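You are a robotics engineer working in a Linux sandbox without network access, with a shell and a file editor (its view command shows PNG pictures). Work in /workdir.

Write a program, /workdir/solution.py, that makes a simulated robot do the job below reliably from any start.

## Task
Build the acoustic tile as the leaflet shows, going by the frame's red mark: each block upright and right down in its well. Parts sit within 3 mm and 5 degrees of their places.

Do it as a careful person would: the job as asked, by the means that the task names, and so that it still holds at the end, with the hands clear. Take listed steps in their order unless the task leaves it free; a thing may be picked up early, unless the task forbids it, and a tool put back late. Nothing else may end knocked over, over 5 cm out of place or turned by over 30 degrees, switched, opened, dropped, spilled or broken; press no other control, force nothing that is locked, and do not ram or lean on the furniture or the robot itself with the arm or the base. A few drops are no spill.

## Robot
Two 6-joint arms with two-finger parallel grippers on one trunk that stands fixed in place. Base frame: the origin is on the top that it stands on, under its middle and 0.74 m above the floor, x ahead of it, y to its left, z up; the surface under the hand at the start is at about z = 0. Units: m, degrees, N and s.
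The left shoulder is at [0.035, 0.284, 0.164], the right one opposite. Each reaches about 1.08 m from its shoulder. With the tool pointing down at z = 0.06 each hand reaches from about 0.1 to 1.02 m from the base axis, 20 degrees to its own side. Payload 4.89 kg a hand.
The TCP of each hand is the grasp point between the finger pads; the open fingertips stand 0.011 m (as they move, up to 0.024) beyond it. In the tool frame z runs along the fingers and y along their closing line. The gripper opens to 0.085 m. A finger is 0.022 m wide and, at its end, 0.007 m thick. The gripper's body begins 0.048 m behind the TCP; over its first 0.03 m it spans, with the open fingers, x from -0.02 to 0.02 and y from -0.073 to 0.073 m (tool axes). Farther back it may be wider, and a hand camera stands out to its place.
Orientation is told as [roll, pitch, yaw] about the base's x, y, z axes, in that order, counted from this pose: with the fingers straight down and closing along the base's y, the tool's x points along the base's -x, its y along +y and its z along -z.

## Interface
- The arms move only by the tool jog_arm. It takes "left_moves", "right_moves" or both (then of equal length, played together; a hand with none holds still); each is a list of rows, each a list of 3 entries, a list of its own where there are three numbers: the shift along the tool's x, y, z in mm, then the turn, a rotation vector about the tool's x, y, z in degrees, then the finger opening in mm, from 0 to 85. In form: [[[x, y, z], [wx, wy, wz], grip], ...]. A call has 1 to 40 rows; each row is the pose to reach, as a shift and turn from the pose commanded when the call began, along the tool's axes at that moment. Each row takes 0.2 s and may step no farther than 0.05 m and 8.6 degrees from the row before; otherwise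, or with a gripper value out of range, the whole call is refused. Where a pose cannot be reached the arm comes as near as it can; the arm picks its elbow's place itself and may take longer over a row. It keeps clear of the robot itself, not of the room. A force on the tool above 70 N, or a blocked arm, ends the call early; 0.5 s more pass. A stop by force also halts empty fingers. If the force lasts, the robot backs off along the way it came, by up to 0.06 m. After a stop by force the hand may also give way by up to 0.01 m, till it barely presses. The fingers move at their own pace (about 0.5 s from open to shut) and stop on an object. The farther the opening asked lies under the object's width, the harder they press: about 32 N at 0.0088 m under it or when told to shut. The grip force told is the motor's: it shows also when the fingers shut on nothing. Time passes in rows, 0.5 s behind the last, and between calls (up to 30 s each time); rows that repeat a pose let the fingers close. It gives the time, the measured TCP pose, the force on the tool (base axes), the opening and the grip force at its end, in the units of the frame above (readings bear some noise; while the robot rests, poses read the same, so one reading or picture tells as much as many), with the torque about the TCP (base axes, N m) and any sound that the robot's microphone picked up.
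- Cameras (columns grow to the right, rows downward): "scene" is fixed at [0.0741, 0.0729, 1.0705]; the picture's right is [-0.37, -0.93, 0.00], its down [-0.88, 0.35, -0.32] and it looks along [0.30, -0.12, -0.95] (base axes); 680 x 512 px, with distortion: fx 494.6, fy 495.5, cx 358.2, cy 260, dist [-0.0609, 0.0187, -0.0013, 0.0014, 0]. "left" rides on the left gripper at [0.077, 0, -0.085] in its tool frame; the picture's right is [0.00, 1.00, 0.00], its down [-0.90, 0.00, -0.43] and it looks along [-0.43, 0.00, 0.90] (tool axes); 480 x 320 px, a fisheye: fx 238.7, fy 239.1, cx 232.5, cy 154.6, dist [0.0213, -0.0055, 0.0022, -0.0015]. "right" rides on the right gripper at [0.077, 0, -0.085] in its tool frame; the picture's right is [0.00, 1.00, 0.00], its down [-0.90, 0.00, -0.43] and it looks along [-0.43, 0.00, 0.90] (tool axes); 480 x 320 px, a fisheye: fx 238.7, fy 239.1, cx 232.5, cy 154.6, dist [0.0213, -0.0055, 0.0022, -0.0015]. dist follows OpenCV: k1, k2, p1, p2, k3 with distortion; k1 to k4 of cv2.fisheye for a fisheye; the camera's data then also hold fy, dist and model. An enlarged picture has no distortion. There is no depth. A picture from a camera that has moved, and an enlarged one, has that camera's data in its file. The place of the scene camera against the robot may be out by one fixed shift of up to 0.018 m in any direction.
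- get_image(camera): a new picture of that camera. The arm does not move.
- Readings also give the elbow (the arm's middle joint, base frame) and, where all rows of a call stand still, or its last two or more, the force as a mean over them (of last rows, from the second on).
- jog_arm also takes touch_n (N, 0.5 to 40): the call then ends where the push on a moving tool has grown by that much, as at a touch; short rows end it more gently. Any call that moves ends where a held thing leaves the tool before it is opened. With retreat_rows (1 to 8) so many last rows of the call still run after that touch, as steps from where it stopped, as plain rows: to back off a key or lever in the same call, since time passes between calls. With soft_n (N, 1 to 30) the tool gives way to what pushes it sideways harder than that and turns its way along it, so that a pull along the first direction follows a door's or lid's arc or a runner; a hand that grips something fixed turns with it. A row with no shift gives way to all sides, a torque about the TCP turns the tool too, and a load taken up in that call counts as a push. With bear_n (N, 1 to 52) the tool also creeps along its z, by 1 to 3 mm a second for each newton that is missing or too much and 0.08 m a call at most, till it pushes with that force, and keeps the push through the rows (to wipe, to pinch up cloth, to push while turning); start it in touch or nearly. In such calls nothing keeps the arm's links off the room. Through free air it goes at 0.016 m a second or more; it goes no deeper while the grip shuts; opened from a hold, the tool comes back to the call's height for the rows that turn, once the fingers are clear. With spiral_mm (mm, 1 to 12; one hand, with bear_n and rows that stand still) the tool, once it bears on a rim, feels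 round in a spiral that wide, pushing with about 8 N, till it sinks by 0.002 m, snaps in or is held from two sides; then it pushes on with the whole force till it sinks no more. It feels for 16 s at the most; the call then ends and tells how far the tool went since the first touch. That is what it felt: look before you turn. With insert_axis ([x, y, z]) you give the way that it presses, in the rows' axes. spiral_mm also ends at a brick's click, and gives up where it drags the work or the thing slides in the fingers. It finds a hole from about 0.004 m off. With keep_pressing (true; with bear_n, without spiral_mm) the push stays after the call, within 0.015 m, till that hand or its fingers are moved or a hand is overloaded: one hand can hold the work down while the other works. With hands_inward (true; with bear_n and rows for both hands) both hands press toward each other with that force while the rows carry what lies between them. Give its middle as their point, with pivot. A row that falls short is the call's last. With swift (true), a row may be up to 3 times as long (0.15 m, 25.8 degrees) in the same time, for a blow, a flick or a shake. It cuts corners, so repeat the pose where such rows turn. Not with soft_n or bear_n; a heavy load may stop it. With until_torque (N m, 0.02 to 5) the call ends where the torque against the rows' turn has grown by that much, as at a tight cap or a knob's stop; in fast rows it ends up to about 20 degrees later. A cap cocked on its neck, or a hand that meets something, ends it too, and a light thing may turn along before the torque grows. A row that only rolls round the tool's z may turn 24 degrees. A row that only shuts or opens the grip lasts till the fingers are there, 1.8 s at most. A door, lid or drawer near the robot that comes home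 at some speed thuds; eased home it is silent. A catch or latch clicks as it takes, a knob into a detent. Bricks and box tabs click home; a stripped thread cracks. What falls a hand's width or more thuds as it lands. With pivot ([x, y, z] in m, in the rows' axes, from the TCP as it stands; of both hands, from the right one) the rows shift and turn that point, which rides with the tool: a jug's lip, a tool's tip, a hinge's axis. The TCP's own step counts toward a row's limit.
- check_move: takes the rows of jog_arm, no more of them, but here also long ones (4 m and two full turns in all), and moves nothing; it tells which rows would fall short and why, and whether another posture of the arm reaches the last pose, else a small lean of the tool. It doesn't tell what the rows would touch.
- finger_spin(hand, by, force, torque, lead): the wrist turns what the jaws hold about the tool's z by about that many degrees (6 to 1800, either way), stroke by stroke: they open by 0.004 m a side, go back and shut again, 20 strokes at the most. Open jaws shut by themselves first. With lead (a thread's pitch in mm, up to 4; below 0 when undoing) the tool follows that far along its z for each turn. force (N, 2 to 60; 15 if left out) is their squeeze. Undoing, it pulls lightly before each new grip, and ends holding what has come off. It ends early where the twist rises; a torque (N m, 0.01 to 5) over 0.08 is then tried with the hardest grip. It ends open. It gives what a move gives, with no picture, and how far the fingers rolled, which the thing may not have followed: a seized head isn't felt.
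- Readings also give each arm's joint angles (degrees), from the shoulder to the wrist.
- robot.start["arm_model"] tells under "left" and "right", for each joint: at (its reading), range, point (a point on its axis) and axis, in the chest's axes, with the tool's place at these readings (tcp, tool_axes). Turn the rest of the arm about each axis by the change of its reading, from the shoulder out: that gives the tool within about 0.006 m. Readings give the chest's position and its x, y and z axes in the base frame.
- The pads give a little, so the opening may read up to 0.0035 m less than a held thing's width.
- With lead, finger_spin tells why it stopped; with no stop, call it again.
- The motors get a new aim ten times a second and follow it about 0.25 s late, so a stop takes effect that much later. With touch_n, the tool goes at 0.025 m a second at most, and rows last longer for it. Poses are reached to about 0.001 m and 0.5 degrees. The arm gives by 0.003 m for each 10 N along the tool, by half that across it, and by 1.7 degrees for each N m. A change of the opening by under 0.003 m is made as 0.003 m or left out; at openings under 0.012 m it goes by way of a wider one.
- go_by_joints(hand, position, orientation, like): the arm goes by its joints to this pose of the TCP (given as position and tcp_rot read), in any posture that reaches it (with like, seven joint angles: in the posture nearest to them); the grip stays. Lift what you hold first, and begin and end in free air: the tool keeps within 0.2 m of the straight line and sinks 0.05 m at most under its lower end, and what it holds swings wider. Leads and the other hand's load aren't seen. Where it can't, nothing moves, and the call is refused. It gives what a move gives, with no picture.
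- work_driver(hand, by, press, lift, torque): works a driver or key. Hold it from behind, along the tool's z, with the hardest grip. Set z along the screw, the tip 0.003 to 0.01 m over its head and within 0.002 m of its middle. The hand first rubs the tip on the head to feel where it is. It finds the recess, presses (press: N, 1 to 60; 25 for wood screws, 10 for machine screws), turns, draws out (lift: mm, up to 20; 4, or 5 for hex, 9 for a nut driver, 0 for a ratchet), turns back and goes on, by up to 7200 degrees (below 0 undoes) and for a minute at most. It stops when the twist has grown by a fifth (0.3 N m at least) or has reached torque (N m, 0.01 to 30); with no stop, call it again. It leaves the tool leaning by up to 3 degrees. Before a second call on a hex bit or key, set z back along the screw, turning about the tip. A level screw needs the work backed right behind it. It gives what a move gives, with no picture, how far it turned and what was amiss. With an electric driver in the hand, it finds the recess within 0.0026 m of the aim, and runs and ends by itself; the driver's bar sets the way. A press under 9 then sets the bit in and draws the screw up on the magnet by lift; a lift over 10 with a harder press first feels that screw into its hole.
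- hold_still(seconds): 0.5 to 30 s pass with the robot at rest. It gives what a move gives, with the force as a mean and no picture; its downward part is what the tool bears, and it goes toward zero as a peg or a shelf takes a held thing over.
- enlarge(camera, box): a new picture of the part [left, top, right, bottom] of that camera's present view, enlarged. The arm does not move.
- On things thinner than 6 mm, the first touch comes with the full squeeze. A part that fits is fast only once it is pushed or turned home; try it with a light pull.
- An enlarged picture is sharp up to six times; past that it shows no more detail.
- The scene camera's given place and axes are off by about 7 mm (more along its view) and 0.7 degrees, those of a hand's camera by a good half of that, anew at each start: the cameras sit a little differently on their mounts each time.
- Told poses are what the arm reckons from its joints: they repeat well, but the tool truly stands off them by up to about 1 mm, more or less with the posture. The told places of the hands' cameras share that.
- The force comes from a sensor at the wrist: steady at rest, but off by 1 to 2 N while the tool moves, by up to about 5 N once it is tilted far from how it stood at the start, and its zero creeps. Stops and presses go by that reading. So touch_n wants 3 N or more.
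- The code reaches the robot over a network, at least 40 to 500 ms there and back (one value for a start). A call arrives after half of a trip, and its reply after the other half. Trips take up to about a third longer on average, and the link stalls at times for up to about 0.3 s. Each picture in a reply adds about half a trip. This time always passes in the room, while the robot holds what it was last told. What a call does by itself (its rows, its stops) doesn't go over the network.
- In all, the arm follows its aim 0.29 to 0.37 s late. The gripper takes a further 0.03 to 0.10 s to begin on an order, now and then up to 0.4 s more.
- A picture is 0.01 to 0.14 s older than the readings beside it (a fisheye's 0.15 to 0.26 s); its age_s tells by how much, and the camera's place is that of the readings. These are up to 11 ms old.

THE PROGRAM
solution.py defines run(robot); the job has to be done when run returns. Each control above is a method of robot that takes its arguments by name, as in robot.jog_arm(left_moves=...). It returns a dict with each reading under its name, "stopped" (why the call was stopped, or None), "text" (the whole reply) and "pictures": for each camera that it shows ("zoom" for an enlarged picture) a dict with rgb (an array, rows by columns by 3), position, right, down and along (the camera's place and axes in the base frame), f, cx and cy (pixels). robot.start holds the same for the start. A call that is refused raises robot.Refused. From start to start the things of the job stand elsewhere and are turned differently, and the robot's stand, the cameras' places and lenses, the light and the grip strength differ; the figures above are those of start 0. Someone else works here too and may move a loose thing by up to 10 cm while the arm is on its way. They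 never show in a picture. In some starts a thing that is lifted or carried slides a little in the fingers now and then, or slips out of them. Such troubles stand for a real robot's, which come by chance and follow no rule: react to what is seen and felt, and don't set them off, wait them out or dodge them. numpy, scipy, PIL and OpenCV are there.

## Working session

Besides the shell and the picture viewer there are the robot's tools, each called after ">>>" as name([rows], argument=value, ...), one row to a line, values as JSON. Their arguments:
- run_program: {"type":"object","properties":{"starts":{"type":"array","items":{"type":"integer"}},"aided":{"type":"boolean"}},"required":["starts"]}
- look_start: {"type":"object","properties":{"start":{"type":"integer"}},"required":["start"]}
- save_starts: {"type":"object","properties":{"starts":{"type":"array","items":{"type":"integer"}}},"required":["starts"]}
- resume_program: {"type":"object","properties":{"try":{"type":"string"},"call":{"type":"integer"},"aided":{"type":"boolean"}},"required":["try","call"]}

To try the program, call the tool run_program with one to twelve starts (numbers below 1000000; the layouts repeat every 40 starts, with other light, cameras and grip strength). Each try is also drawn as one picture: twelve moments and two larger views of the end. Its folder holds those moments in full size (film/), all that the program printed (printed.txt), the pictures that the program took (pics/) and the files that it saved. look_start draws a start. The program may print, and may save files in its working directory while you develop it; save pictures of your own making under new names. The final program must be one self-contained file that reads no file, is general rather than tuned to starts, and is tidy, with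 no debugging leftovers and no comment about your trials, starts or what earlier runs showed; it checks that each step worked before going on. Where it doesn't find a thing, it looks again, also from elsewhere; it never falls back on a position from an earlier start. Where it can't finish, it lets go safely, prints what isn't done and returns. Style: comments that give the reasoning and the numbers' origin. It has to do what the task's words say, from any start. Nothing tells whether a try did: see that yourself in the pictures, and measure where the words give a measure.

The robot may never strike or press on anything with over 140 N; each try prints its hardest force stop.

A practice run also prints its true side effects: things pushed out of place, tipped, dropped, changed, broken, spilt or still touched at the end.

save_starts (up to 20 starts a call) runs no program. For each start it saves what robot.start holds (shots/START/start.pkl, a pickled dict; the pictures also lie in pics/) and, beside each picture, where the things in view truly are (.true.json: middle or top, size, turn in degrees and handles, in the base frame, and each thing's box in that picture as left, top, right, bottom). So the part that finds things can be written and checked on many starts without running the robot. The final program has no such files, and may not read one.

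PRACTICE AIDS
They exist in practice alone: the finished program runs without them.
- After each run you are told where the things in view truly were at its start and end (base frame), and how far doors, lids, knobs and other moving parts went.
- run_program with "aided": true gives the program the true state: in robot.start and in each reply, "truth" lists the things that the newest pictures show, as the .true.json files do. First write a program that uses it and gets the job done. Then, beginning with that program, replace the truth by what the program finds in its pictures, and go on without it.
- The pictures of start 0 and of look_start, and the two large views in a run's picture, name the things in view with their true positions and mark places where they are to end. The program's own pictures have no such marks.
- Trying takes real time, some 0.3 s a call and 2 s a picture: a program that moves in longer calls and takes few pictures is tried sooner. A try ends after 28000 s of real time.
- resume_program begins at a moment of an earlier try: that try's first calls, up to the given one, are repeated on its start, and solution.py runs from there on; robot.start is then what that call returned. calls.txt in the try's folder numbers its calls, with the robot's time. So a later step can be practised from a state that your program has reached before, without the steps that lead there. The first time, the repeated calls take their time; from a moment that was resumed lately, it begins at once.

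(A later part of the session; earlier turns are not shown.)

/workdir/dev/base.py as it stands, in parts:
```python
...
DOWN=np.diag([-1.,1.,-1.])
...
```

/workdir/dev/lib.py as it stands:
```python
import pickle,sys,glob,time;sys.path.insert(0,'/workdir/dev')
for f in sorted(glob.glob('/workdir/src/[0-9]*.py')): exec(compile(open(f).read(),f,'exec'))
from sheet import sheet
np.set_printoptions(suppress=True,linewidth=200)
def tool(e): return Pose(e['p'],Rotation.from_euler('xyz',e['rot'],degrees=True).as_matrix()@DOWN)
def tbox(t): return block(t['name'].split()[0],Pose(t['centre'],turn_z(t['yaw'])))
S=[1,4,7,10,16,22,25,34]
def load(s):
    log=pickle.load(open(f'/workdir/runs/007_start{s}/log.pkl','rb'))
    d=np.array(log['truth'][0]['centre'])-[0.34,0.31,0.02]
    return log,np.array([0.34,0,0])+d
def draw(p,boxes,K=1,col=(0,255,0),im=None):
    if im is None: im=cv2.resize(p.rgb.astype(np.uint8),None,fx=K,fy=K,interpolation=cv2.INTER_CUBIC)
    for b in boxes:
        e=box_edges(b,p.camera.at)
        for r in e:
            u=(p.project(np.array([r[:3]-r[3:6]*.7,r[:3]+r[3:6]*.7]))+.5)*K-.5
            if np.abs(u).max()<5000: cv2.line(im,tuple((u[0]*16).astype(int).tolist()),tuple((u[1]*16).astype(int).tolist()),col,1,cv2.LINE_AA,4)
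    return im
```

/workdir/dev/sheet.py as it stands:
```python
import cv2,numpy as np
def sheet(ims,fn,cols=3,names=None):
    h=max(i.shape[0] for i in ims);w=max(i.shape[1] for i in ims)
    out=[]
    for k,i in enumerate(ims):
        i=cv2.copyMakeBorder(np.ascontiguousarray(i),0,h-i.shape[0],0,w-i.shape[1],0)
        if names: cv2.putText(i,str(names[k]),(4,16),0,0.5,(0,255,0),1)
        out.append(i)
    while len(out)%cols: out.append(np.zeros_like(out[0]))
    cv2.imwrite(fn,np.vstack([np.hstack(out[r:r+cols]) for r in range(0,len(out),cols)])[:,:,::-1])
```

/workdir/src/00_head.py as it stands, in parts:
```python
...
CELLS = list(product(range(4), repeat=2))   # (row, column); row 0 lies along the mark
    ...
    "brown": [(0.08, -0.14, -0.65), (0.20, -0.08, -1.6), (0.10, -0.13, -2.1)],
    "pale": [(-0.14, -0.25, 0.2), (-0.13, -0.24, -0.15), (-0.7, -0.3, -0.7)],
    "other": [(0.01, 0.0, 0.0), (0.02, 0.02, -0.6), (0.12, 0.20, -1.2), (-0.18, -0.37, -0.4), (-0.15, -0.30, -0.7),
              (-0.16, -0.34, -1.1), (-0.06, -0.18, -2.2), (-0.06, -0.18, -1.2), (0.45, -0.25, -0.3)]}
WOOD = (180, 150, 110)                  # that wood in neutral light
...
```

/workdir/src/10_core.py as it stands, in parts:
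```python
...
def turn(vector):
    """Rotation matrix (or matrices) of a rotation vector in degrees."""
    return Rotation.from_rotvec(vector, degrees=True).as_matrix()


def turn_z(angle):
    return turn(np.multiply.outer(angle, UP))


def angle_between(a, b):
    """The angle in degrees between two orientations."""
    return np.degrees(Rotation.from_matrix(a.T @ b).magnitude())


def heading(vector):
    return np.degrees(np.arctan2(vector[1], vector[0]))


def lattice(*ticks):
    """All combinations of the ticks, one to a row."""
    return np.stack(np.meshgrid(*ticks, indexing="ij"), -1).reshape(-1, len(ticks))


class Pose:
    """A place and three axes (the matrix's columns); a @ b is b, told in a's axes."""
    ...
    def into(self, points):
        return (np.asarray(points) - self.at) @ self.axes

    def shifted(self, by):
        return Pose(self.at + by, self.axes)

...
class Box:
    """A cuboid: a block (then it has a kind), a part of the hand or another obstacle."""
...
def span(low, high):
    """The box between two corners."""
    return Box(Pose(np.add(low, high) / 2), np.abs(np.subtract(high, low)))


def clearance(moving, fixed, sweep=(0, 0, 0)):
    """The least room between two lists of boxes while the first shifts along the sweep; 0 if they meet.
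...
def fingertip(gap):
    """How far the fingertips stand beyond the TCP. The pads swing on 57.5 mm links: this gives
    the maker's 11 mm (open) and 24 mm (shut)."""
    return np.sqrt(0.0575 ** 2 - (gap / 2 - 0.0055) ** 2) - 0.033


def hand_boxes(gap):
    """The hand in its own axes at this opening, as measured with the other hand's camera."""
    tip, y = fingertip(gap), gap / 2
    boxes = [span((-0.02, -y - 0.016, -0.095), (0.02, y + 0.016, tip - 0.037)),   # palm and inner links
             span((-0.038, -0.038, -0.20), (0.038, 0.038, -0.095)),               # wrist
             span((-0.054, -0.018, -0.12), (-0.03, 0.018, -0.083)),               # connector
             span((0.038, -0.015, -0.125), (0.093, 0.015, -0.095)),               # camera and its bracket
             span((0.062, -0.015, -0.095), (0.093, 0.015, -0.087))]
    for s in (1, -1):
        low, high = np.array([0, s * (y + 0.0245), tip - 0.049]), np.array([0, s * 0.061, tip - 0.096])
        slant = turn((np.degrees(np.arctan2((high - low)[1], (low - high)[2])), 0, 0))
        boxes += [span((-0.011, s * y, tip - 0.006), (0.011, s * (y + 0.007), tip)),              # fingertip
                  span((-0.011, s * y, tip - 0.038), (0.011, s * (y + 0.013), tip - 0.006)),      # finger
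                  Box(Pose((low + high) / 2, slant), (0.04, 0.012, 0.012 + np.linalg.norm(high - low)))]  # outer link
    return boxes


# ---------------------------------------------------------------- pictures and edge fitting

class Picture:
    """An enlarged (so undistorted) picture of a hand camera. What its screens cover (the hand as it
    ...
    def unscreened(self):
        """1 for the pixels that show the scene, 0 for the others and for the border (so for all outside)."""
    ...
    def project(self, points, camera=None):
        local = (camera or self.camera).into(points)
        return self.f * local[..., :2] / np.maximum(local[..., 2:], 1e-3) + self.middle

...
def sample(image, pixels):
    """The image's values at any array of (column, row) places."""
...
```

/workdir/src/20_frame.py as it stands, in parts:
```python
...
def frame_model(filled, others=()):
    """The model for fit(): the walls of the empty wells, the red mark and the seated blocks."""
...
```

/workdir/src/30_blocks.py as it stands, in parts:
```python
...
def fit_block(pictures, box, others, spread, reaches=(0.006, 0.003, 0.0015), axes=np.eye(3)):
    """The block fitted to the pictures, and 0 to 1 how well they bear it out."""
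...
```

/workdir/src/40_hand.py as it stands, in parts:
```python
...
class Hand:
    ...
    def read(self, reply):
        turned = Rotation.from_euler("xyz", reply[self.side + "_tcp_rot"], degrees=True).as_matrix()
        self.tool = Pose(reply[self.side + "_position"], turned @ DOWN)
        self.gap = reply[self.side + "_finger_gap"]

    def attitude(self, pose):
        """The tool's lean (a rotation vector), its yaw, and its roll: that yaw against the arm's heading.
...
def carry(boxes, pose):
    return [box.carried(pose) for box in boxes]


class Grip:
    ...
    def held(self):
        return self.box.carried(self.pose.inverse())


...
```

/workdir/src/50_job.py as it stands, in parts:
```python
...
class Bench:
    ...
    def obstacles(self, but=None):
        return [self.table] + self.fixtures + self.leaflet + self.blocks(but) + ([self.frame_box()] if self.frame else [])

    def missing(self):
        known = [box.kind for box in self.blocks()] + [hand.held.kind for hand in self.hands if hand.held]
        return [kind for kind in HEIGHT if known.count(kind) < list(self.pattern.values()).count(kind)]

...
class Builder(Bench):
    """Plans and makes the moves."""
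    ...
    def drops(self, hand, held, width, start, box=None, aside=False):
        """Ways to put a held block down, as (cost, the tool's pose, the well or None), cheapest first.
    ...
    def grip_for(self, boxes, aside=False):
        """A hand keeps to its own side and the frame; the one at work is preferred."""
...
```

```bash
        return hand.can_follow(self.route(hand, hand.tool, hover, bodies[:-1]) + hand.line(hover, grip.pose, 0.02)
                               + hand.line(lifted, over) + hand.line(over, grip.drop, 0.02))

    def choose(self, candidates, aside=False, check=True):
        """The cheapest grip that has room, leads to a place for the block and is in reach; or None.
        The tests cost time, so only the grip that is cheapest so far goes on to its next one."""
        order, out_of_reach = count(), []
        queue = [(grip.cost, next(order), grip) for grip in candidates]
        heapq.heapify(queue)
        while queue:
            grip = heapq.heappop(queue)[2]
            if grip.opening is None:
                if not self.fit_fingers(grip):
                    continue
            elif grip.drop is None:
                cost, grip.drop, _ = next(self.drops(grip.hand, grip.held, grip.width, grip.pose, grip.box, aside), (0, None, None))
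                if grip.drop is None:
                    continue
                grip.cost += cost
            elif any(grip.hand is other.hand and grip.box is other.box and np.allclose(grip.pose.axes, other.pose.axes)
                     for other in out_of_reach):
                continue
            elif not check or self.in_reach(grip):
                return grip
            else:
                out_of_reach.append(grip)
                continue
            heapq.heappush(queue, (grip.cost, next(order), grip))
        return None

    def grip_for(self, boxes, aside=False):
        """A hand keeps to its own side and the frame; the one at work is preferred."""
        candidates = []
        for hand, box in product(self.hands, boxes):
            across = -hand.sign * (box.pose.at[1] - self.frame.at[1])
            if across < 0.15 and hand.sign * box.pose.at[1] > -0.22:
                for grip in grips(hand, box):
                    grip.cost += 1.5 * hand.parked
                    candidates.append(grip)
        return self.choose(candidates, aside)

    # ---- moving a block

    def pick(self, grip, aside):
        """Takes the block, looking on the way: it may have been moved. True if it hangs in the hand."""
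        hand, box = grip.hand, grip.box
        hand.opening = grip.opening
        if not self.travel(hand, self.hover(grip)):
            return False
        self.review([self.look(hand, NEAR)])
        if box not in self.loose or self.missing():
            return False
        grip = self.choose([g for g in grips(hand, box) if angle_between(g.pose.axes, grip.pose.axes) < 12], aside, False)
        if not grip:
            return False
        hover = self.hover(grip)
        there = hand.move(hover, opening=grip.opening) and hand.move(grip.pose, 0.005, touch_n=TOUCH)
        held = there and find_held(self.look(hand, NEAR), box)
        if not held or np.abs((held.pose.at - box.pose.at) @ hand.tool.axes).max() > 0.005:
            hand.move(hover, 0.02)
            self.lose(box)
            return False
        hand.set_fingers(grip.width - SQUEEZE)
        self.lose(box)
        if abs(hand.gap - grip.width + 0.002) > 0.004:
            hand.set_fingers(grip.opening)
            hand.move(hover, 0.02)
            return False
        hand.held = box.at(hand.tool.inverse() @ held.pose)
        hand.held.pose.at[1] = 0
        hand.move(self.backed_off(hand.tool, UP, hand.bodies()), 0.02)
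        return self.still_held(hand)

    def still_held(self, hand):
        if not hand.holds():
            self.last_seen, hand.held = hand.tool.at, None
            hand.move(self.backed_off(hand.tool, UP, hand.bodies()), 0.02)
        return hand.held is not None

    def see_frame(self, picture, others):
        """Fits the frame anew; False if it isn't about where it was."""
        pose, share, seen = fit([picture], self.frame, frame_model(self.filled, others), (0.004, 0.004, 0.001, 0, 0, 1.5))
        if share > 0.7 and seen > 15:
            self.frame = Pose(pose.at * (1, 1, 0), pose.axes)
        return share > 0.7 and seen > 15

    def lower(self, hand, goal):
        """Sets the block down by touch. Gives how far above its goal the tool ended."""
        # It stops with the block 5 mm over the lead-in, to take out what the arm has strayed on the way.
        poised = goal.shifted((RIM - FLOOR + 0.005) * UP)
        if hand.move(goal.shifted((hand.tool.at[2] - goal.at[2]) * UP)) and hand.move(poised, 0.005, touch_n=TOUCH):
            for _ in range(2):
                if np.linalg.norm((hand.tool.at - goal.at)[:2]) > 0.0004:
                    hand.move(poised)
            # Aimed 3 mm too low, the arm (0.3 mm a newton) can press no harder than 10 N.
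            hand.move(goal.shifted(-0.003 * UP), 0.003, touch_n=TOUCH)
            if 0.003 < hand.tool.at[2] - goal.at[2] < BEVEL - FLOOR - 0.002 and hand.holds():
                hand.move(hand.tool.shifted((goal.at[2] - 0.002 - hand.tool.at[2]) * UP), 0.002, touch_n=3 * TOUCH)
        return hand.tool.at[2] - goal.at[2]

    def let_go(self, hand):
        """Opens, draws back, and looks at how the block stands."""
        box, hand.held = hand.held.carried(hand.tool), None
        hand.set_fingers(hand.opening + SQUEEZE + 0.012)
        self.loose.append(box)
        back = self.backed_off(hand.tool, -hand.tool.axes[:, 2], hand.bodies())
        hand.follow(hand.line(hand.tool, back, 0.02) + [back])
        self.lose(box)
        picture = self.look(hand, NEAR)
        upright = block(box.kind, Pose(box.pose.at, turn_z(heading(box.pose.axes[:, 0]))))
        self.note(confirm([picture], [upright], self.blocks(), (0.002, 0.002, 0.004, 0, 0, 3)))

    def put_down(self, hand, aside):
        """Brings the held block to a well, or else to a spare place."""
        width, blocked, checked = hand.opening + SQUEEZE, 0, []
        for _ in range(12):
            for _, pose, cell in self.drops(hand, hand.held, width, hand.tool, aside=aside or blocked >= 3):
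                hover = self.backed_off(pose, UP, hand.bodies())
                path = self.route(hand, hand.tool, hover, hand.bodies())
                if hand.can_follow(path + hand.line(hover, pose, 0.02)):
                    break
            else:
                break
            hand.follow(path + [hover])
            if not self.still_held(hand):
                return
            picture = self.look(hand, NEAR)
            load = find_held(picture, hand.held.carried(hand.tool))
            if not load:
                blocked += 1
                if blocked < 4:
                    continue
                load = hand.held.carried(hand.tool)
            hand.held = load.carried(hand.tool.inverse())
            if cell and not self.see_frame(picture, self.loose + [load]):
                blocked += 1
                self.find_frame(hand)
                continue
            # With the block as it truly hangs, the same way down must still be free.
            goal = next((other for _, other, well in self.drops(hand, hand.held, width, hand.tool, aside=not cell)
                         if well == cell and np.linalg.norm(other.at - pose.at) < 0.03
                         and angle_between(other.axes, pose.axes) < 6), None)
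            if goal is None:
                continue
            short = self.lower(hand, goal)
            if not self.still_held(hand):
                return
            if short < BEVEL - FLOOR - 0.002:
                self.let_go(hand)
                return
            blocked += 1
            hand.move(self.backed_off(hand.tool, UP, hand.bodies()), 0.02)
            if not self.still_held(hand):
                return
        raise GiveUp(f"no free place was found for a {hand.held.kind} block")

    def move_one(self):
        """Moves the next block. What lies on the frame comes first; what hems a block in is put aside."""
        on_frame = [box for box in self.loose if clearance([box], [self.frame_box()], -0.1 * UP) < 1e-6]
        wanted = [box for box in self.loose if box.kind == self.due()]
        grip, aside = self.grip_for(on_frame) or self.grip_for(wanted), False
        if not grip:
            in_the_way = [box for box in self.loose if any(
                box is not other and clearance([box], [other]) < 0.04 for other in on_frame + wanted)]
            grip, aside = self.grip_for(in_the_way, True), True
        if not grip:
            raise GiveUp(f"no {self.due()} block was found that a hand can take")
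        if self.pick(grip, aside):
            self.put_down(grip.hand, aside)

    def inspect(self):
        """Looks over the whole tile; a block that doesn't show in its well counts as missing again."""
        hand = min(self.hands, key=lambda hand: hand.parked)
        doubted = dict(self.filled)
        for shift in [(0, 0)] + list(product((-PITCH, PITCH), repeat=2)):
            # The camera, 77 mm off the tool's axis, has to look down between the taller blocks.
            picture = self.view(hand, self.frame.out(shift + (0.22,)) + (0.06, 0, 0), part=AHEAD)
            if picture and not self.see_frame(picture, self.loose):
                self.find_frame(hand)
            for cell, kind in list(doubted.items()) if picture else ():
                box = seated(kind, cell).carried(self.frame)
                others = [other for other in self.blocks() if not overlap(box, other)]
                if [self.well_of(found) for found in confirm([picture], [box], others, (0.001, 0.001, 0.004, 0, 0, 2))] == [cell]:
                    del doubted[cell]
            if not doubted:
                return
        for cell in doubted:
            self.last_seen = self.frame.out(well_middle(cell))
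            del self.filled[cell]

    def build(self):
        self.survey()
        # Flat places to stand a block on: where one stood, and the bare table round the frame.
        self.spare_places = [box.pose.at * (1, 1, 0) + TRAY * UP for box in self.loose]
        self.spare_places += list(self.frame.out(lattice((-0.06, 0, 0.06), (-0.142, 0.142), [0])))
        self.spare_places += list(self.frame.out(lattice([-0.145], (-0.07, 0.07), [0])))
        searches = 0
        for _ in range(4 * len(CELLS)):             # far more than mishaps take; it only ends a hopeless case
            if self.missing() and searches < 2:
                self.search()
                searches = searches + 1 if self.missing() else 0
            if self.due():
                self.move_one()
            if not self.due():
                self.inspect()
                if not self.due():
                    return
        raise GiveUp("too many moves went wrong")

    def finish(self):
        """Sets down what a hand may still hold, right where it is, and takes both hands clear."""
        for hand in sorted(self.hands, key=lambda hand: hand.parked):
            if hand.held:
                hand.move(hand.tool.shifted(-hand.held.carried(hand.tool).corners()[:, 2].min() * UP), 0.005, touch_n=TOUCH)
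                self.let_go(hand)
            self.park(hand)


def run(robot):
    builder = Builder(robot)
    try:
        builder.build()
        print("The tile is built: all 16 blocks were seen upright and right down in their wells.")
    except (GiveUp, robot.Refused) as trouble:
        empty = [f"{builder.pattern.get(cell, 'a block')} in row {cell[0] + 1}, column {cell[1] + 1}"
                 for cell in CELLS if cell not in builder.filled]
        print(f"Not finished: {trouble}. Still to do (rows from the red mark, columns from the right): {'; '.join(empty)}.")
    try:
        builder.finish()
    except robot.Refused as trouble:
        print(f"The hands could not be taken clear: {trouble}")
EOF
cat > dev/t13.py <<'EOF'
exec(open('/workdir/dev/lib.py').read())
import json
M,rows=pickle.load(open('dev/mounts.pkl','rb'))
def pic(log,s,n,scr=()):
    side='right' if n[0]=='r' else 'left';e=log[n]
    return Picture(e['pic'],tool(e),0.058 if 'hover' in n else 0.085,Pose(*M[s,side]),M[s,side,'w'],scr)
ims=[]
for s in S:
    log,c=load(s);p=pic(log,s,'leaf');pl=find_plan(p);card=leaflet_card(p,pl[1])
    foot=card.pose.out((0,0,-SHEET[1]/2));print(s,foot.round(3),round(heading(card.pose.axes[:,1])-90,1))
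    for n in ('left_survey','right_survey'):
        p=pic(log,s,n,[card]);cl=find_clutter(p);print('   ',n,[(b.pose.at.round(3).tolist(),(2*b.half).round(3).tolist()) for b in cl])
        if n[0]=='r' and s in (1,4,7,10,16,22): 
            im=(p.rgb*(0.5+0.5*p.unscreened[...,None])).astype(np.uint8);ims.append(draw(p,cl+[card],im=im))
sheet(ims,'/tmp/a.png')
EOF
python3 dev/t13.py
```

```text
1 [ 0.526 -0.017  0.   ] 2.3
    left_survey []
    right_survey [([0.328, -0.536, 0.028], [0.254, 0.281, 0.055])]
4 [ 0.532 -0.064 -0.   ] -2.3
    left_survey [([0.328, 0.264, 0.028], [0.23, 0.228, 0.055])]
    right_survey [([0.32, -0.608, 0.028], [0.201, 0.268, 0.055]), ([0.335, -0.292, 0.028], [0.233, 0.123, 0.055])]
7 [0.523 0.053 0.   ] 0.1
    left_survey []
    right_survey [([0.326, -0.49, 0.028], [0.252, 0.278, 0.055]), ([0.332, -0.217, 0.028], [0.237, 0.233, 0.055])]
10 [0.531 0.038 0.   ] 0.1
    left_survey [([0.326, 0.283, 0.028], [0.222, 0.189, 0.055])]
    right_survey [([0.331, -0.584, 0.028], [0.253, 0.283, 0.055]), ([0.333, -0.271, 0.028], [0.233, 0.166, 0.055])]
16 [ 0.532 -0.     0.   ] -0.1
    left_survey []
    right_survey [([0.336, -0.577, 0.028], [0.242, 0.304, 0.055])]
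22 [0.535 0.006 0.   ] -0.0
    left_survey []
    right_survey [([0.334, -0.583, 0.028], [0.252, 0.295, 0.055]), ([0.306, -0.246, 0.028], [0.166, 0.103, 0.055])]
25 [0.487 0.005 0.   ] 1.9
    left_survey [([0.286, 0.263, 0.028], [0.233, 0.233, 0.055])]
    right_survey [([0.271, -0.589, 0.028], [0.167, 0.273, 0.055]), ([0.287, -0.35, 0.028], [0.235, 0.222, 0.055])]
34 [ 0.476 -0.066  0.   ] 0.1
    left_survey [([0.225, 0.288, 0.028], [0.144, 0.162, 0.055])]
    right_survey [([0.302, -0.551, 0.028], [0.164, 0.325, 0.055])]
```

View /tmp/a.png

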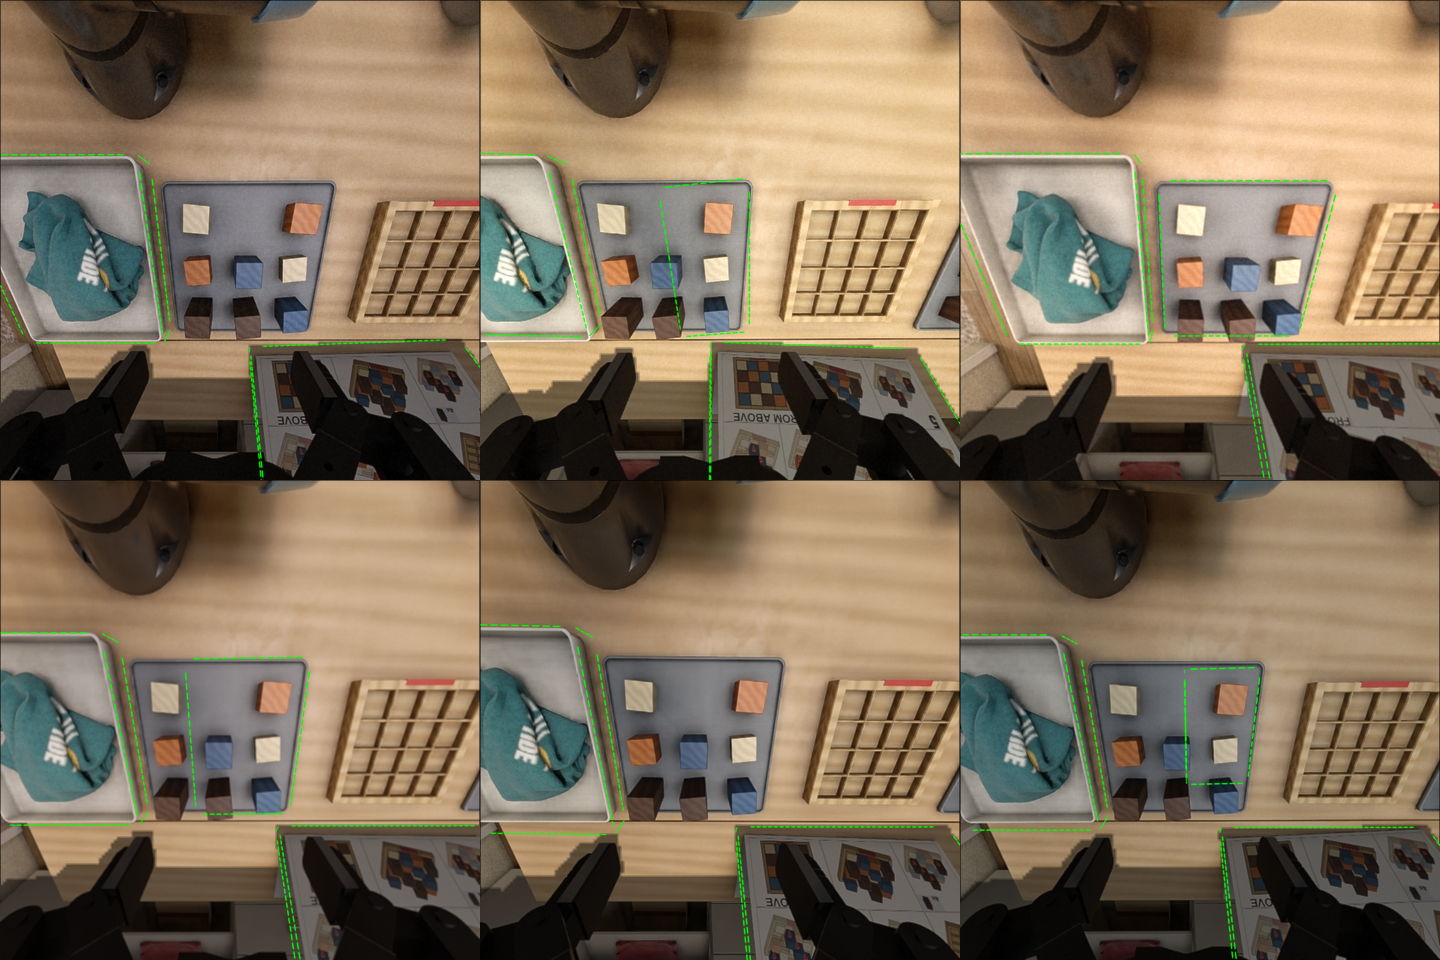

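```bash
cd /workdir && python3 - <<'EOF'
p='/workdir/src/10_core.py';s=open(p).read()
a=s.index('def hand_boxes');b=s.index('# ---------------------------------------------------------------- pictures')
s=s[:a]+'''def hand_boxes(gap):
    """The hand in its own axes at this opening, as measured with the other hand's camera."""
    tip, y = fingertip(gap), gap / 2
    boxes = [span((-0.02, -0.04, -0.095), (0.02, 0.04, -0.048)),         # palm
             span((-0.038, -0.038, -0.20), (0.038, 0.038, -0.095)),      # wrist
             span((-0.054, -0.018, -0.12), (-0.03, 0.018, -0.083)),      # connector
             span((0.038, -0.015, -0.125), (0.093, 0.015, -0.095)),      # camera and its bracket
             span((0.062, -0.015, -0.095), (0.093, 0.015, -0.087))]
    inner, outer = (y + 0.008, tip - 0.043), (y + 0.0245, tip - 0.049)   # a finger's two pivots, (y, z)
    for s in (1, -1):
        boxes += [span((-0.011, s * y, tip - 0.006), (0.011, s * (y + 0.007), tip)),           # fingertip
                  span((-0.011, s * y, tip - 0.038), (0.011, s * (y + 0.013), tip - 0.006))]   # finger
        for low, high, width in ((inner, (0.013, -0.0745), 0.039), (outer, (0.061, tip - 0.096), 0.028), (inner, outer, 0.02)):
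            low, high = np.array([0, s * low[0], low[1]]), np.array([0, s * high[0], high[1]])
            slant = turn((np.degrees(np.arctan2(high[1] - low[1], low[2] - high[2])), 0, 0))
            boxes.append(Box(Pose((low + high) / 2, slant), (width, 0.012, 0.012 + np.linalg.norm(high - low))))   # link
    return boxes


'''+s[b:]
open(p,'w').write(s)
EOF
cat > dev/t14.py <<'EOF'
exec(open('/workdir/dev/lib.py').read())
M,rows=pickle.load(open('dev/mounts.pkl','rb'))
def pic(log,s,n,scr=()):
    side='right' if n[0]=='r' else 'left';e=log[n]
    return Picture(e['pic'],tool(e),0.058 if 'hover' in n else 0.085,Pose(*M[s,side]),M[s,side,'w'],scr)
ims=[]
for s in S:
    log,c=load(s)
    p=pic(log,s,'right_survey')
    lg=np.log(p.smooth+6)-np.log(p.wood+6);g=p.smooth.mean(2)+6
    T=np.dstack([lg[...,0]-lg[...,1],lg[...,1]-lg[...,2],np.log(g/np.percentile(g,75))])
    tray=c+lattice(np.linspace(-.1,-.05,5),np.linspace(-.34,-.28,5),[0.005])
    tub=c+lattice(np.linspace(-.1,.1,15),[-.47,-.475],[0.02])
    print(s,np.median(sample(T,p.project(tray)),0).round(2),np.median(sample(T,p.project(tub)),0).round(2))
    if s in (1,7,25):
        p=pic(log,s,'right_hover');ims.append((p.rgb*(0.5+0.5*p.unscreened[...,None])).astype(np.uint8))
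log=pickle.load(open('runs/006_start19/log.pkl','rb'))
T=Pose((0.29,0,0.10),turn_z(90)@DOWN)
for gap in (85,56,40):
    p=Picture(log[f'grip{gap}']['pictures']['zoom'],T,0.085)
    ims.append(draw(p,carry(hand_boxes(gap/1000),T.shifted(0.003*UP))))
sheet(ims,'/tmp/a.png')
EOF
python3 dev/t14.py
```

```text
1 [-0.17 -0.3  -0.1 ] [-0.13 -0.23 -0.18]
4 [-0.16 -0.29 -0.3 ] [-0.08 -0.17 -0.27]
7 [-0.14 -0.29 -0.05] [-0.1  -0.22 -0.14]
10 [-0.14 -0.29 -0.17] [-0.09 -0.2  -0.25]
16 [-0.18 -0.31 -0.2 ] [-0.12 -0.22 -0.32]
22 [-0.18 -0.31 -0.19] [-0.12 -0.21 -0.29]
25 [-0.14 -0.28 -0.24] [-0.08 -0.18 -0.29]
34 [-0.18 -0.31 -0.27] [-0.12 -0.22 -0.27]/workdir/src/10_core.py:225: RuntimeWarning: divide by zero encountered in divide
  step = (end - start) * 0.88 / number         # the corners themselves are left out
/workdir/src/10_core.py:225: RuntimeWarning: invalid value encountered in divide
  step = (end - start) * 0.88 / number         # the corners themselves are left out
```

View /tmp/a.png

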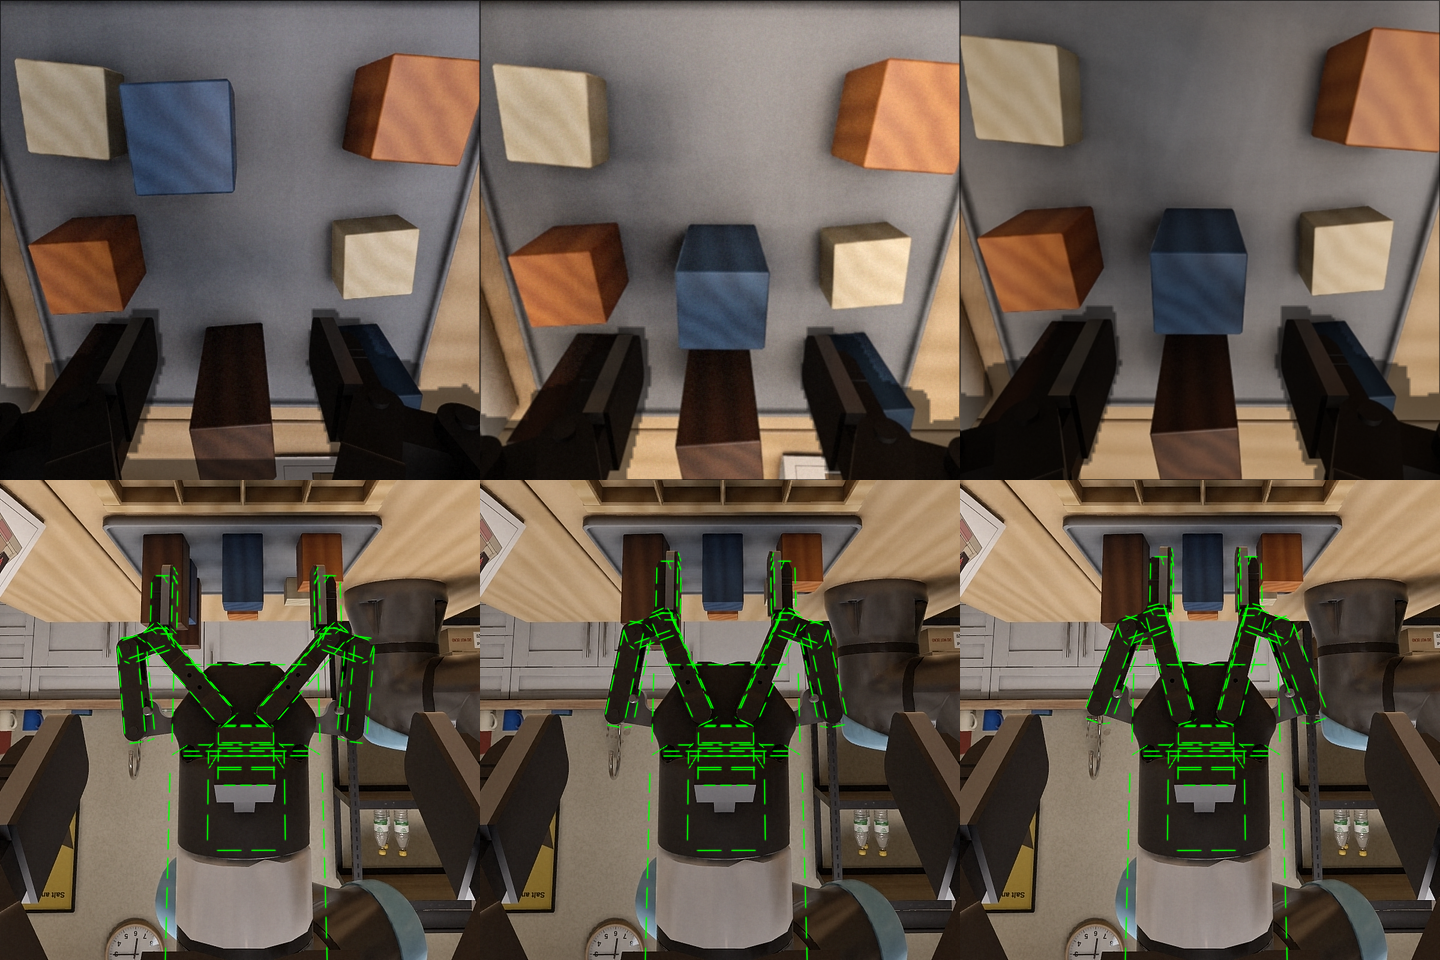

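```bash
cd /workdir && python3 - <<'EOF'
p='/workdir/src/00_head.py';s=open(p).read()
s=s.replace('''    "pale": [(-0.14, -0.25, 0.2), (-0.13, -0.24, -0.15), (-0.7, -0.3, -0.7)],
    "other": [(0.01, 0.0, 0.0), (0.02, 0.02, -0.6), (0.12, 0.20, -1.2), (-0.18, -0.37, -0.4), (-0.15, -0.30, -0.7),
              (-0.16, -0.34, -1.1), (-0.06, -0.18, -2.2), (-0.06, -0.18, -1.2), (0.45, -0.25, -0.3)]}''','''    "pale": [(-0.13, -0.23, 0.2), (-0.11, -0.21, -0.25), (-0.7, -0.3, -0.7)],       # white things, teal cloth
    "other": [(0.01, 0.0, 0.0), (0.02, 0.02, -0.6), (0.12, 0.20, -1.2),             # table and frame
              (-0.16, -0.30, -0.15), (-0.18, -0.37, -0.4), (-0.15, -0.30, -0.7), (-0.16, -0.34, -1.1),   # trays
              (-0.06, -0.18, -2.2), (-0.06, -0.18, -1.2), (0.45, -0.25, -0.3)]}     # the robot, the red mark''')
open(p,'w').write(s)
EOF
python3 dev/t13.py 2>&1 | grep survey | cut -c1-150
cat > dev/t15.py <<'EOF'
exec(open('/workdir/dev/lib.py').read())
import json
PAT=dict(zip(CELLS,[{'cr':'cream','bl':'blue','or':'orange','br':'brown'}[k] for k in 'cr bl or br br or bl cr or br cr bl bl cr br or'.split()]))
class Fake:
    def __init__(s,st): s.start=st
for s in [int(a) for a in sys.argv[1:]] or range(40):
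    st=pickle.load(open(f'shots/{s}/start.pkl','rb'))
    T={}
    for cam in ('scene','left','right'):
        j=json.load(open(f'shots/{s}/pics/000_{cam}.true.json'))
        for t in [v for v in j.values() if isinstance(v,list)][0]:
            if 'block' in t['name']: T[tuple(t['centre'])]=t
    B=Builder(Fake(st));B.pattern=PAT;B.loose=[tbox(t) for t in T.values()]
    ys=[b.pose.at for b in B.loose if b.kind=='cream']
    if len(B.loose)<16: print(s,'only',len(B.loose));continue
    c=np.mean(ys,0)-[(.34+.263)/2,0.02,0.02];B.frame=Pose(c)
    B.in_reach=lambda g:True
    B.hands[0].parked=True
    out=[];t=time.time()
    while B.due():
        g=B.grip_for([b for b in B.loose if b.kind==B.due()])
        if not g: out.append('NONE');break
        B.loose.remove(g.box);cost,pose,cell=next(B.drops(g.hand,g.held,g.width,g.pose))
        room=clearance(carry(hand_boxes(g.opening),g.pose),B.obstacles(),-0.12*g.pose.axes[:,2])
        depth=fingertip(.04)-(g.held.pose.at[2]-g.box.half[2])
        out.append(f'{g.hand.side[0]}{g.box.kind[:2]} y{g.hand.attitude(g.pose)[1]:.0f}>{g.hand.attitude(pose)[1]:.0f} t{g.pose.tilt:.0f} d{depth*1000:.0f} o{g.opening*1000:.0f} r{min(room,.099)*1000:.0f}')
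        if cell is None: out.append('SPARE');break
        B.filled[cell]=g.box.kind
        for h in B.hands: h.parked=h is not g.hand
    print(s,c.round(3),round(time.time()-t,1),' | '.join(out))
EOF
python3 dev/t15.py 0 1 2 3 4 5 6 7
```

```text
    left_survey []
    right_survey [([0.329, -0.537, 0.028], [0.284, 0.256, 0.055])]
    left_survey []
    right_survey [([0.327, -0.607, 0.028], [0.205, 0.282, 0.055])]
    left_survey []
    right_survey [([0.327, -0.492, 0.028], [0.284, 0.257, 0.055])]
    left_survey []
    right_survey [([0.338, -0.584, 0.028], [0.255, 0.3, 0.055])]
    left_survey []
    right_survey [([0.336, -0.577, 0.028], [0.244, 0.303, 0.055])]
    left_survey []
    right_survey [([0.335, -0.582, 0.028], [0.253, 0.296, 0.055])]
    left_survey []
    right_survey [([0.302, -0.55, 0.028], [0.155, 0.322, 0.055])]
    left_survey []
    right_survey [([0.304, -0.551, 0.028], [0.165, 0.328, 0.055])]
0 [ 0. -0.  0.] 10.3 rcr y-5>-0 t0 d13 o56 r19 | rcr y6>90 t15 d9 o49 r4 | NONE
1 [0.   0.05 0.  ] 6.2 rcr y-5>-0 t0 d13 o56 r19 | rcr y6>-0 t0 d13 o49 r3 | lcr y-90>-90 t15 d9 o56 r11 | NONE
2 [ 0. -0.  0.] 8.3 rcr y-5>-0 t0 d13 o56 r19 | rcr y6>90 t15 d9 o49 r4 | NONE
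3 [ 0. -0.  0.] 8.4 rcr y-5>-0 t0 d13 o56 r19 | rcr y6>90 t15 d9 o49 r4 | NONE
4 [ 0.   -0.05  0.  ] 5.7 rcr y-5>-0 t0 d13 o56 r19 | lcr y90>0 t15 d9 o56 r11 | NONE
5 [ 0.   -0.05  0.  ] 5.3 rcr y-5>-0 t0 d13 o56 r19 | lcr y90>0 t15 d9 o56 r11 | NONE
6 [ 0. -0.  0.] 8.7 rcr y-5>-0 t0 d13 o56 r19 | rcr y6>90 t15 d9 o49 r4 | NONE
7 [0.  0.1 0. ] 3.6 rcr y-5>-0 t0 d13 o56 r20 | rcr y6>-0 t0 d13 o49 r3 | lcr y0>-0 t0 d13 o56 r20 | NONE
```

```bash
cd /workdir && sed -i 's/c=np.mean(ys,0)-\[(.34+.263)\/2,0.02,0.02\]/c=np.mean(ys,0)-[(.34+.263)\/2-.34,0.02,0.02]/' dev/t15.py && python3 dev/t15.py 0 1 4 7 25 34
```

```text
0 [ 0.34 -0.    0.  ] 5.6 rcr y-5>-0 t0 d13 o56 r19 | rcr y6>-0 t0 d13 o49 r3 | lcr y0>-0 t0 d13 o56 r20 | lcr y5>-0 t0 d13 o49 r3 | lor y-2>-0 t0 d28 o56 r25 | lor y1>-0 t0 d28 o56 r25 | ror y-4>-0 t0 d28 o56 r25 | ror y4>-0 t0 d17 o56 r8 | rbl y0>-0 t0 d28 o56 r35 | rbl y5>-0 t0 d17 o56 r8 | lbl y1>-0 t0 d28 o56 r36 | lbl y4>-0 t0 d17 o56 r8 | lbr y3>-0 t0 d28 o56 r65 | lbr y-1>-0 t0 d28 o56 r65 | rbr y6>-0 t0 d28 o56 r17 | rbr y-2>-0 t0 d28 o56 r65
1 [0.34 0.05 0.  ] 5.8 rcr y-5>0 t0 d13 o56 r19 | rcr y6>-0 t0 d13 o49 r3 | lcr y90>90 t0 d13 o56 r12 | lcr y5>-0 t0 d13 o49 r3 | lor y-2>-0 t0 d28 o56 r25 | lor y1>-0 t0 d28 o56 r25 | ror y-4>0 t0 d28 o56 r25 | ror y4>-0 t0 d17 o56 r8 | rbl y0>-0 t0 d28 o56 r35 | rbl y5>-0 t0 d17 o56 r8 | lbl y1>-0 t0 d28 o56 r36 | lbl y4>-0 t0 d17 o56 r8 | lbr y3>-0 t0 d28 o56 r65 | lbr y-15>-0 t0 d28 o56 r65 | rbr y6>-0 t0 d28 o56 r17 | rbr y-2>-0 t0 d28 o56 r65
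4 [ 0.34 -0.05  0.  ] 4.4 rcr y-5>0 t0 d13 o56 r19 | rcr y6>-0 t0 d13 o49 r3 | lcr y0>-0 t0 d13 o56 r20 | lcr y5>-0 t0 d13 o49 r3 | lor y-2>-0 t0 d28 o56 r25 | lor y1>-0 t0 d28 o56 r25 | ror y-4>-0 t0 d28 o56 r25 | ror y4>-0 t0 d17 o56 r8 | rbl y0>-0 t0 d28 o56 r35 | rbl y5>-0 t0 d17 o56 r8 | lbl y1>0 t0 d28 o56 r36 | lbl y4>-0 t0 d17 o56 r8 | lbr y3>-0 t0 d28 o56 r65 | lbr y-1>0 t0 d28 o56 r65 | rbr y6>-0 t0 d28 o56 r17 | rbr y-2>-0 t0 d28 o56 r65
7 [0.34 0.1  0.  ] 4.3 rcr y-5>-0 t0 d13 o56 r20 | rcr y6>-0 t0 d13 o49 r3 | lcr y90>90 t0 d13 o56 r12 | lcr y5>-0 t0 d13 o49 r3 | lor y-2>-0 t0 d28 o56 r20 | lor y1>-0 t0 d28 o56 r25 | ror y-4>-0 t0 d28 o56 r25 | ror y4>-0 t0 d17 o56 r8 | rbl y0>-0 t0 d28 o56 r35 | rbl y5>-0 t0 d17 o56 r8 | lbl y1>-0 t0 d28 o56 r36 | lbl y4>-0 t0 d17 o56 r8 | lbr y3>-0 t0 d28 o56 r65 | lbr y-1>-0 t0 d28 o56 r65 | rbr y6>-0 t0 d28 o56 r17 | rbr y-2>-0 t0 d28 o56 r65
25 [ 0.29 -0.05  0.  ] 4.4 rcr y6>-0 t0 d13 o49 r3 | rcr y-185>-90 t0 d13 o56 r8 | lcr y5>-0 t0 d13 o49 r3 | lcr y180>90 t0 d13 o56 r9 | lor y-2>-0 t0 d28 o56 r25 | lor y1>-0 t0 d28 o56 r25 | ror y-4>-0 t0 d28 o56 r22 | ror y4>-0 t0 d17 o56 r8 | rbl y0>-0 t0 d28 o56 r35 | rbl y5>-0 t0 d17 o56 r8 | lbl y1>-0 t0 d28 o56 r36 | lbl y4>0 t0 d17 o56 r8 | lbr y3>-0 t0 d28 o56 r65 | lbr y-1>-0 t0 d28 o56 r65 | rbr y6>0 t0 d28 o56 r17 | rbr y-2>0 t0 d28 o56 r65
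34 [ 0.291 -0.052  0.   ] 4.2 rcr y7>0 t0 d13 o49 r3 | rcr y-184>-90 t0 d13 o56 r12 | lcr y5>-0 t0 d13 o49 r3 | lcr y180>90 t0 d13 o56 r9 | lor y-1>-0 t0 d28 o56 r25 | lor y1>-0 t0 d28 o56 r25 | ror y-3>-0 t0 d28 o56 r24 | ror y4>-0 t0 d17 o56 r8 | rbl y1>0 t0 d28 o56 r35 | rbl y6>-0 t0 d17 o56 r8 | lbl y1>-0 t0 d28 o56 r36 | lbl y-86>-90 t0 d17 o56 r18 | lbr y3>-0 t0 d28 o56 r56 | lbr y52>90 t0 d28 o56 r65 | rbr y7>-0 t0 d28 o56 r17 | rbr y-1>-0 t0 d28 o56 r65
```

```bash
cd /workdir && cat > dev/debug.py <<'EOF'


# ================================================================ DEV ONLY
import pickle as _pk, time as _time, traceback as _tb
np.set_printoptions(suppress=True, linewidth=200)
_LOG, _ST = [], {"clock": 0, "truth": None, "n": 0}
def _mm(v): return np.round(np.asarray(v) * 1000, 1).tolist()
def _p(*a): print(f"[{_ST['clock']:6.1f} #{_ST['n']}]", *a, flush=True)
def _b(b): return b and f"{b.kind}@{_mm(b.pose.at)} tilt{b.pose.tilt:.1f} yaw{heading(b.pose.axes[:,0]):.0f}"
def _true(b):
    T = [t for t in (_ST["truth"] or []) if t["name"].startswith(b.kind)]
    if not T: return ""
    t = min(T, key=lambda t: np.linalg.norm(t["centre"] - b.pose.at))
    return f" ERR{_mm(b.pose.at - t['centre'])} truetilt {t.get('tilt')}"
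class _Robot:
    def __init__(s, r): s._r = r; s.start = r.start; s.Refused = r.Refused
    def __getattr__(s, n):
        def f(**k):
            r = getattr(s._r, n)(**k); _ST["n"] += 1
            _ST["clock"] = r.get("clock", _ST["clock"]); _ST["last"] = r
            if r.get("truth") and r.get("pictures"): _ST["truth"] = r["truth"]
            if n == "check_move" and ("would fall short" in r["text"] or not _ST.get("ck")): _ST["ck"] = 1; _p("check:", r["text"][:170])
            if n == "jog_arm":
                side = "left" if "left_moves" in k else "right"
                if r["stopped"]: _p("STOP", r["stopped"][:130], r[side + "_position"], r[side + "_contact_force"], r[side + "_finger_gap"])
                for key in r:
                    if "sound" in key or "heard" in key: _p("SOUND", key, r[key])
            return r
        return f
def _wrap(owner, name, after=None, before=None):
    old = getattr(owner, name) if owner else globals()[name]
    def new(*a, **k):
        if before: before(*a, **k)
        t = _time.process_time(); out = old(*a, **k); _ST["dt"] = _time.process_time() - t
        if after: after(out, *a, **k)
        return out
    if owner: setattr(owner, name, new)
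    else: globals()[name] = new
def _look(p, self, hand, part):
    _LOG.append(dict(n=_ST["n"], side=hand.side, data=_ST["last"]["pictures"]["zoom"], tool=(hand.tool.at, hand.tool.axes), gap=hand.gap,
        mount=(hand.mount.at, hand.mount.axes), wood=hand.wood, truth=_ST["last"].get("truth"), filled=dict(self.filled),
        frame=self.frame and (self.frame.at, self.frame.axes), loose=[(b.kind, b.pose.at.copy(), b.pose.axes) for b in self.loose],
        held=hand.held and (hand.held.kind, hand.held.pose.at.copy(), hand.held.pose.axes), leaflet=[(b.pose.at, b.pose.axes, b.half) for b in self.leaflet]))
_wrap(Bench, "look", _look)
_wrap(Hand, "follow", lambda ok, h, path, *a, **k: ok or _ST["last"]["stopped"] or _p("SHORT", _mm(h.tool.at - path[-1].at), _ST["last"]["text"][:200]))
_wrap(Bench, "calibrate", lambda o, s, h: _p("calibrated", h.side, _mm(h.mount.at), h.wood.round(), "frame", _mm(s.frame.at), round(heading(s.frame.axes[:, 0]), 1)))
_wrap(Bench, "find_frame", lambda o, s, h: _p("find_frame", _mm(s.frame.at), round(heading(s.frame.axes[:, 0]), 1)))
_wrap(Bench, "survey", lambda o, s: _p("survey", len(s.loose), "missing", s.missing(), " ".join(s.pattern[c][:2] for c in CELLS), "clutter", len(s.fixtures) - 3))
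_wrap(Bench, "search", lambda o, s: _p("SEARCHED, missing", s.missing()), lambda s: _p("SEARCH", s.missing(), s.last_seen))
def _disc_before(s, *a): _ST["known"] = (list(s.loose), dict(s.filled))
_wrap(Bench, "discover", lambda o, s, pics, spot: _p("  discover", len(pics), f"{_ST['dt']:.1f}s", [_b(b) + _true(b) for b in s.loose if b not in _ST["known"][0]], [c for c in s.filled if c not in _ST["known"][1]]), _disc_before)
def _rev(o, s, pics):
    gone = [_b(b) for b in _ST["known"][0] if b not in s.loose]
    if gone: _p("  GONE", gone)
_wrap(Bench, "review", _rev, _disc_before)
_wrap(Builder, "grip_for", lambda g, s, boxes, aside=False: boxes and _p("plan", "ASIDE" if aside else "", f"{_ST['dt']:.1f}s", g and f"{g.hand.side} {_b(g.box)} cost {g.cost:.1f} tilt {g.pose.tilt:.0f} yaw {g.hand.attitude(g.pose)[1]:.0f} open {g.opening*1000:.0f} held {_mm(g.held.pose.at)}"))
_wrap(Builder, "pick", lambda ok, s, g, aside: _p("  picked" if ok else "  PICK FAILED", g.hand.gap))
def _held(b, p, box):
    _p("  held", b and f"moved {_mm((b.pose.at - box.pose.at) @ p.tool.axes)} turn {angle_between(b.pose.axes, box.pose.axes):.1f} merit {fit_block([p], b, [], (1e-4,1e-4,0,0,0,0), (0.0015,))[1]:.2f} in tool {_mm(p.tool.into(b.pose.at))}" + _true(b))
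_wrap(None, "find_held", _held)
def _sf_before(s, p, others):
    pose, share, seen = fit([p], s.frame, frame_model(s.filled, others), (0.004, 0.004, 0.001, 0, 0, 1.5))
    _p("  frame", _mm(pose.at), round(heading(pose.axes[:, 0]), 1), f"share {share:.2f} seen {seen}")
_wrap(Builder, "see_frame", None, _sf_before)
_wrap(Builder, "lower", lambda short, s, h, goal: _p("  lowered", _mm(h.tool.at - goal.at), f"{angle_between(h.tool.axes, goal.axes):.1f}", _ST["last"][h.side + "_contact_force"], h.gap))
_wrap(Builder, "let_go", lambda o, s, h: _p("  let go; filled", len(s.filled), "loose", len(s.loose), "MISSING" if s.missing() else "", s.missing() or ""))
_wrap(Builder, "still_held", lambda ok, s, h: ok or _p("  SLIPPED", _mm(s.last_seen)))
_wrap(Builder, "inspect", lambda o, s: _p("inspected", len(s.filled)))
_run = run
def run(robot):
    t = _time.time()
    try: _run(_Robot(robot))
    except Exception: _tb.print_exc(file=__import__("sys").stdout)
    finally: _pk.dump(_LOG, open("log.pkl", "wb")); _p("real", round(_time.time() - t), "cpu", round(_time.process_time()))
EOF
cat > dev/make.sh <<'EOF'
#!/bin/bash
cd /workdir
cat src/[0-9]*.py > solution.py
for f in "$@"; do cat dev/$f.py >> solution.py; done
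python3 -m py_compile solution.py && rm -rf __pycache__ && wc -l solution.py
EOF
chmod +x dev/make.sh; dev/make.sh debug
```

```text
1376 solution.py
```

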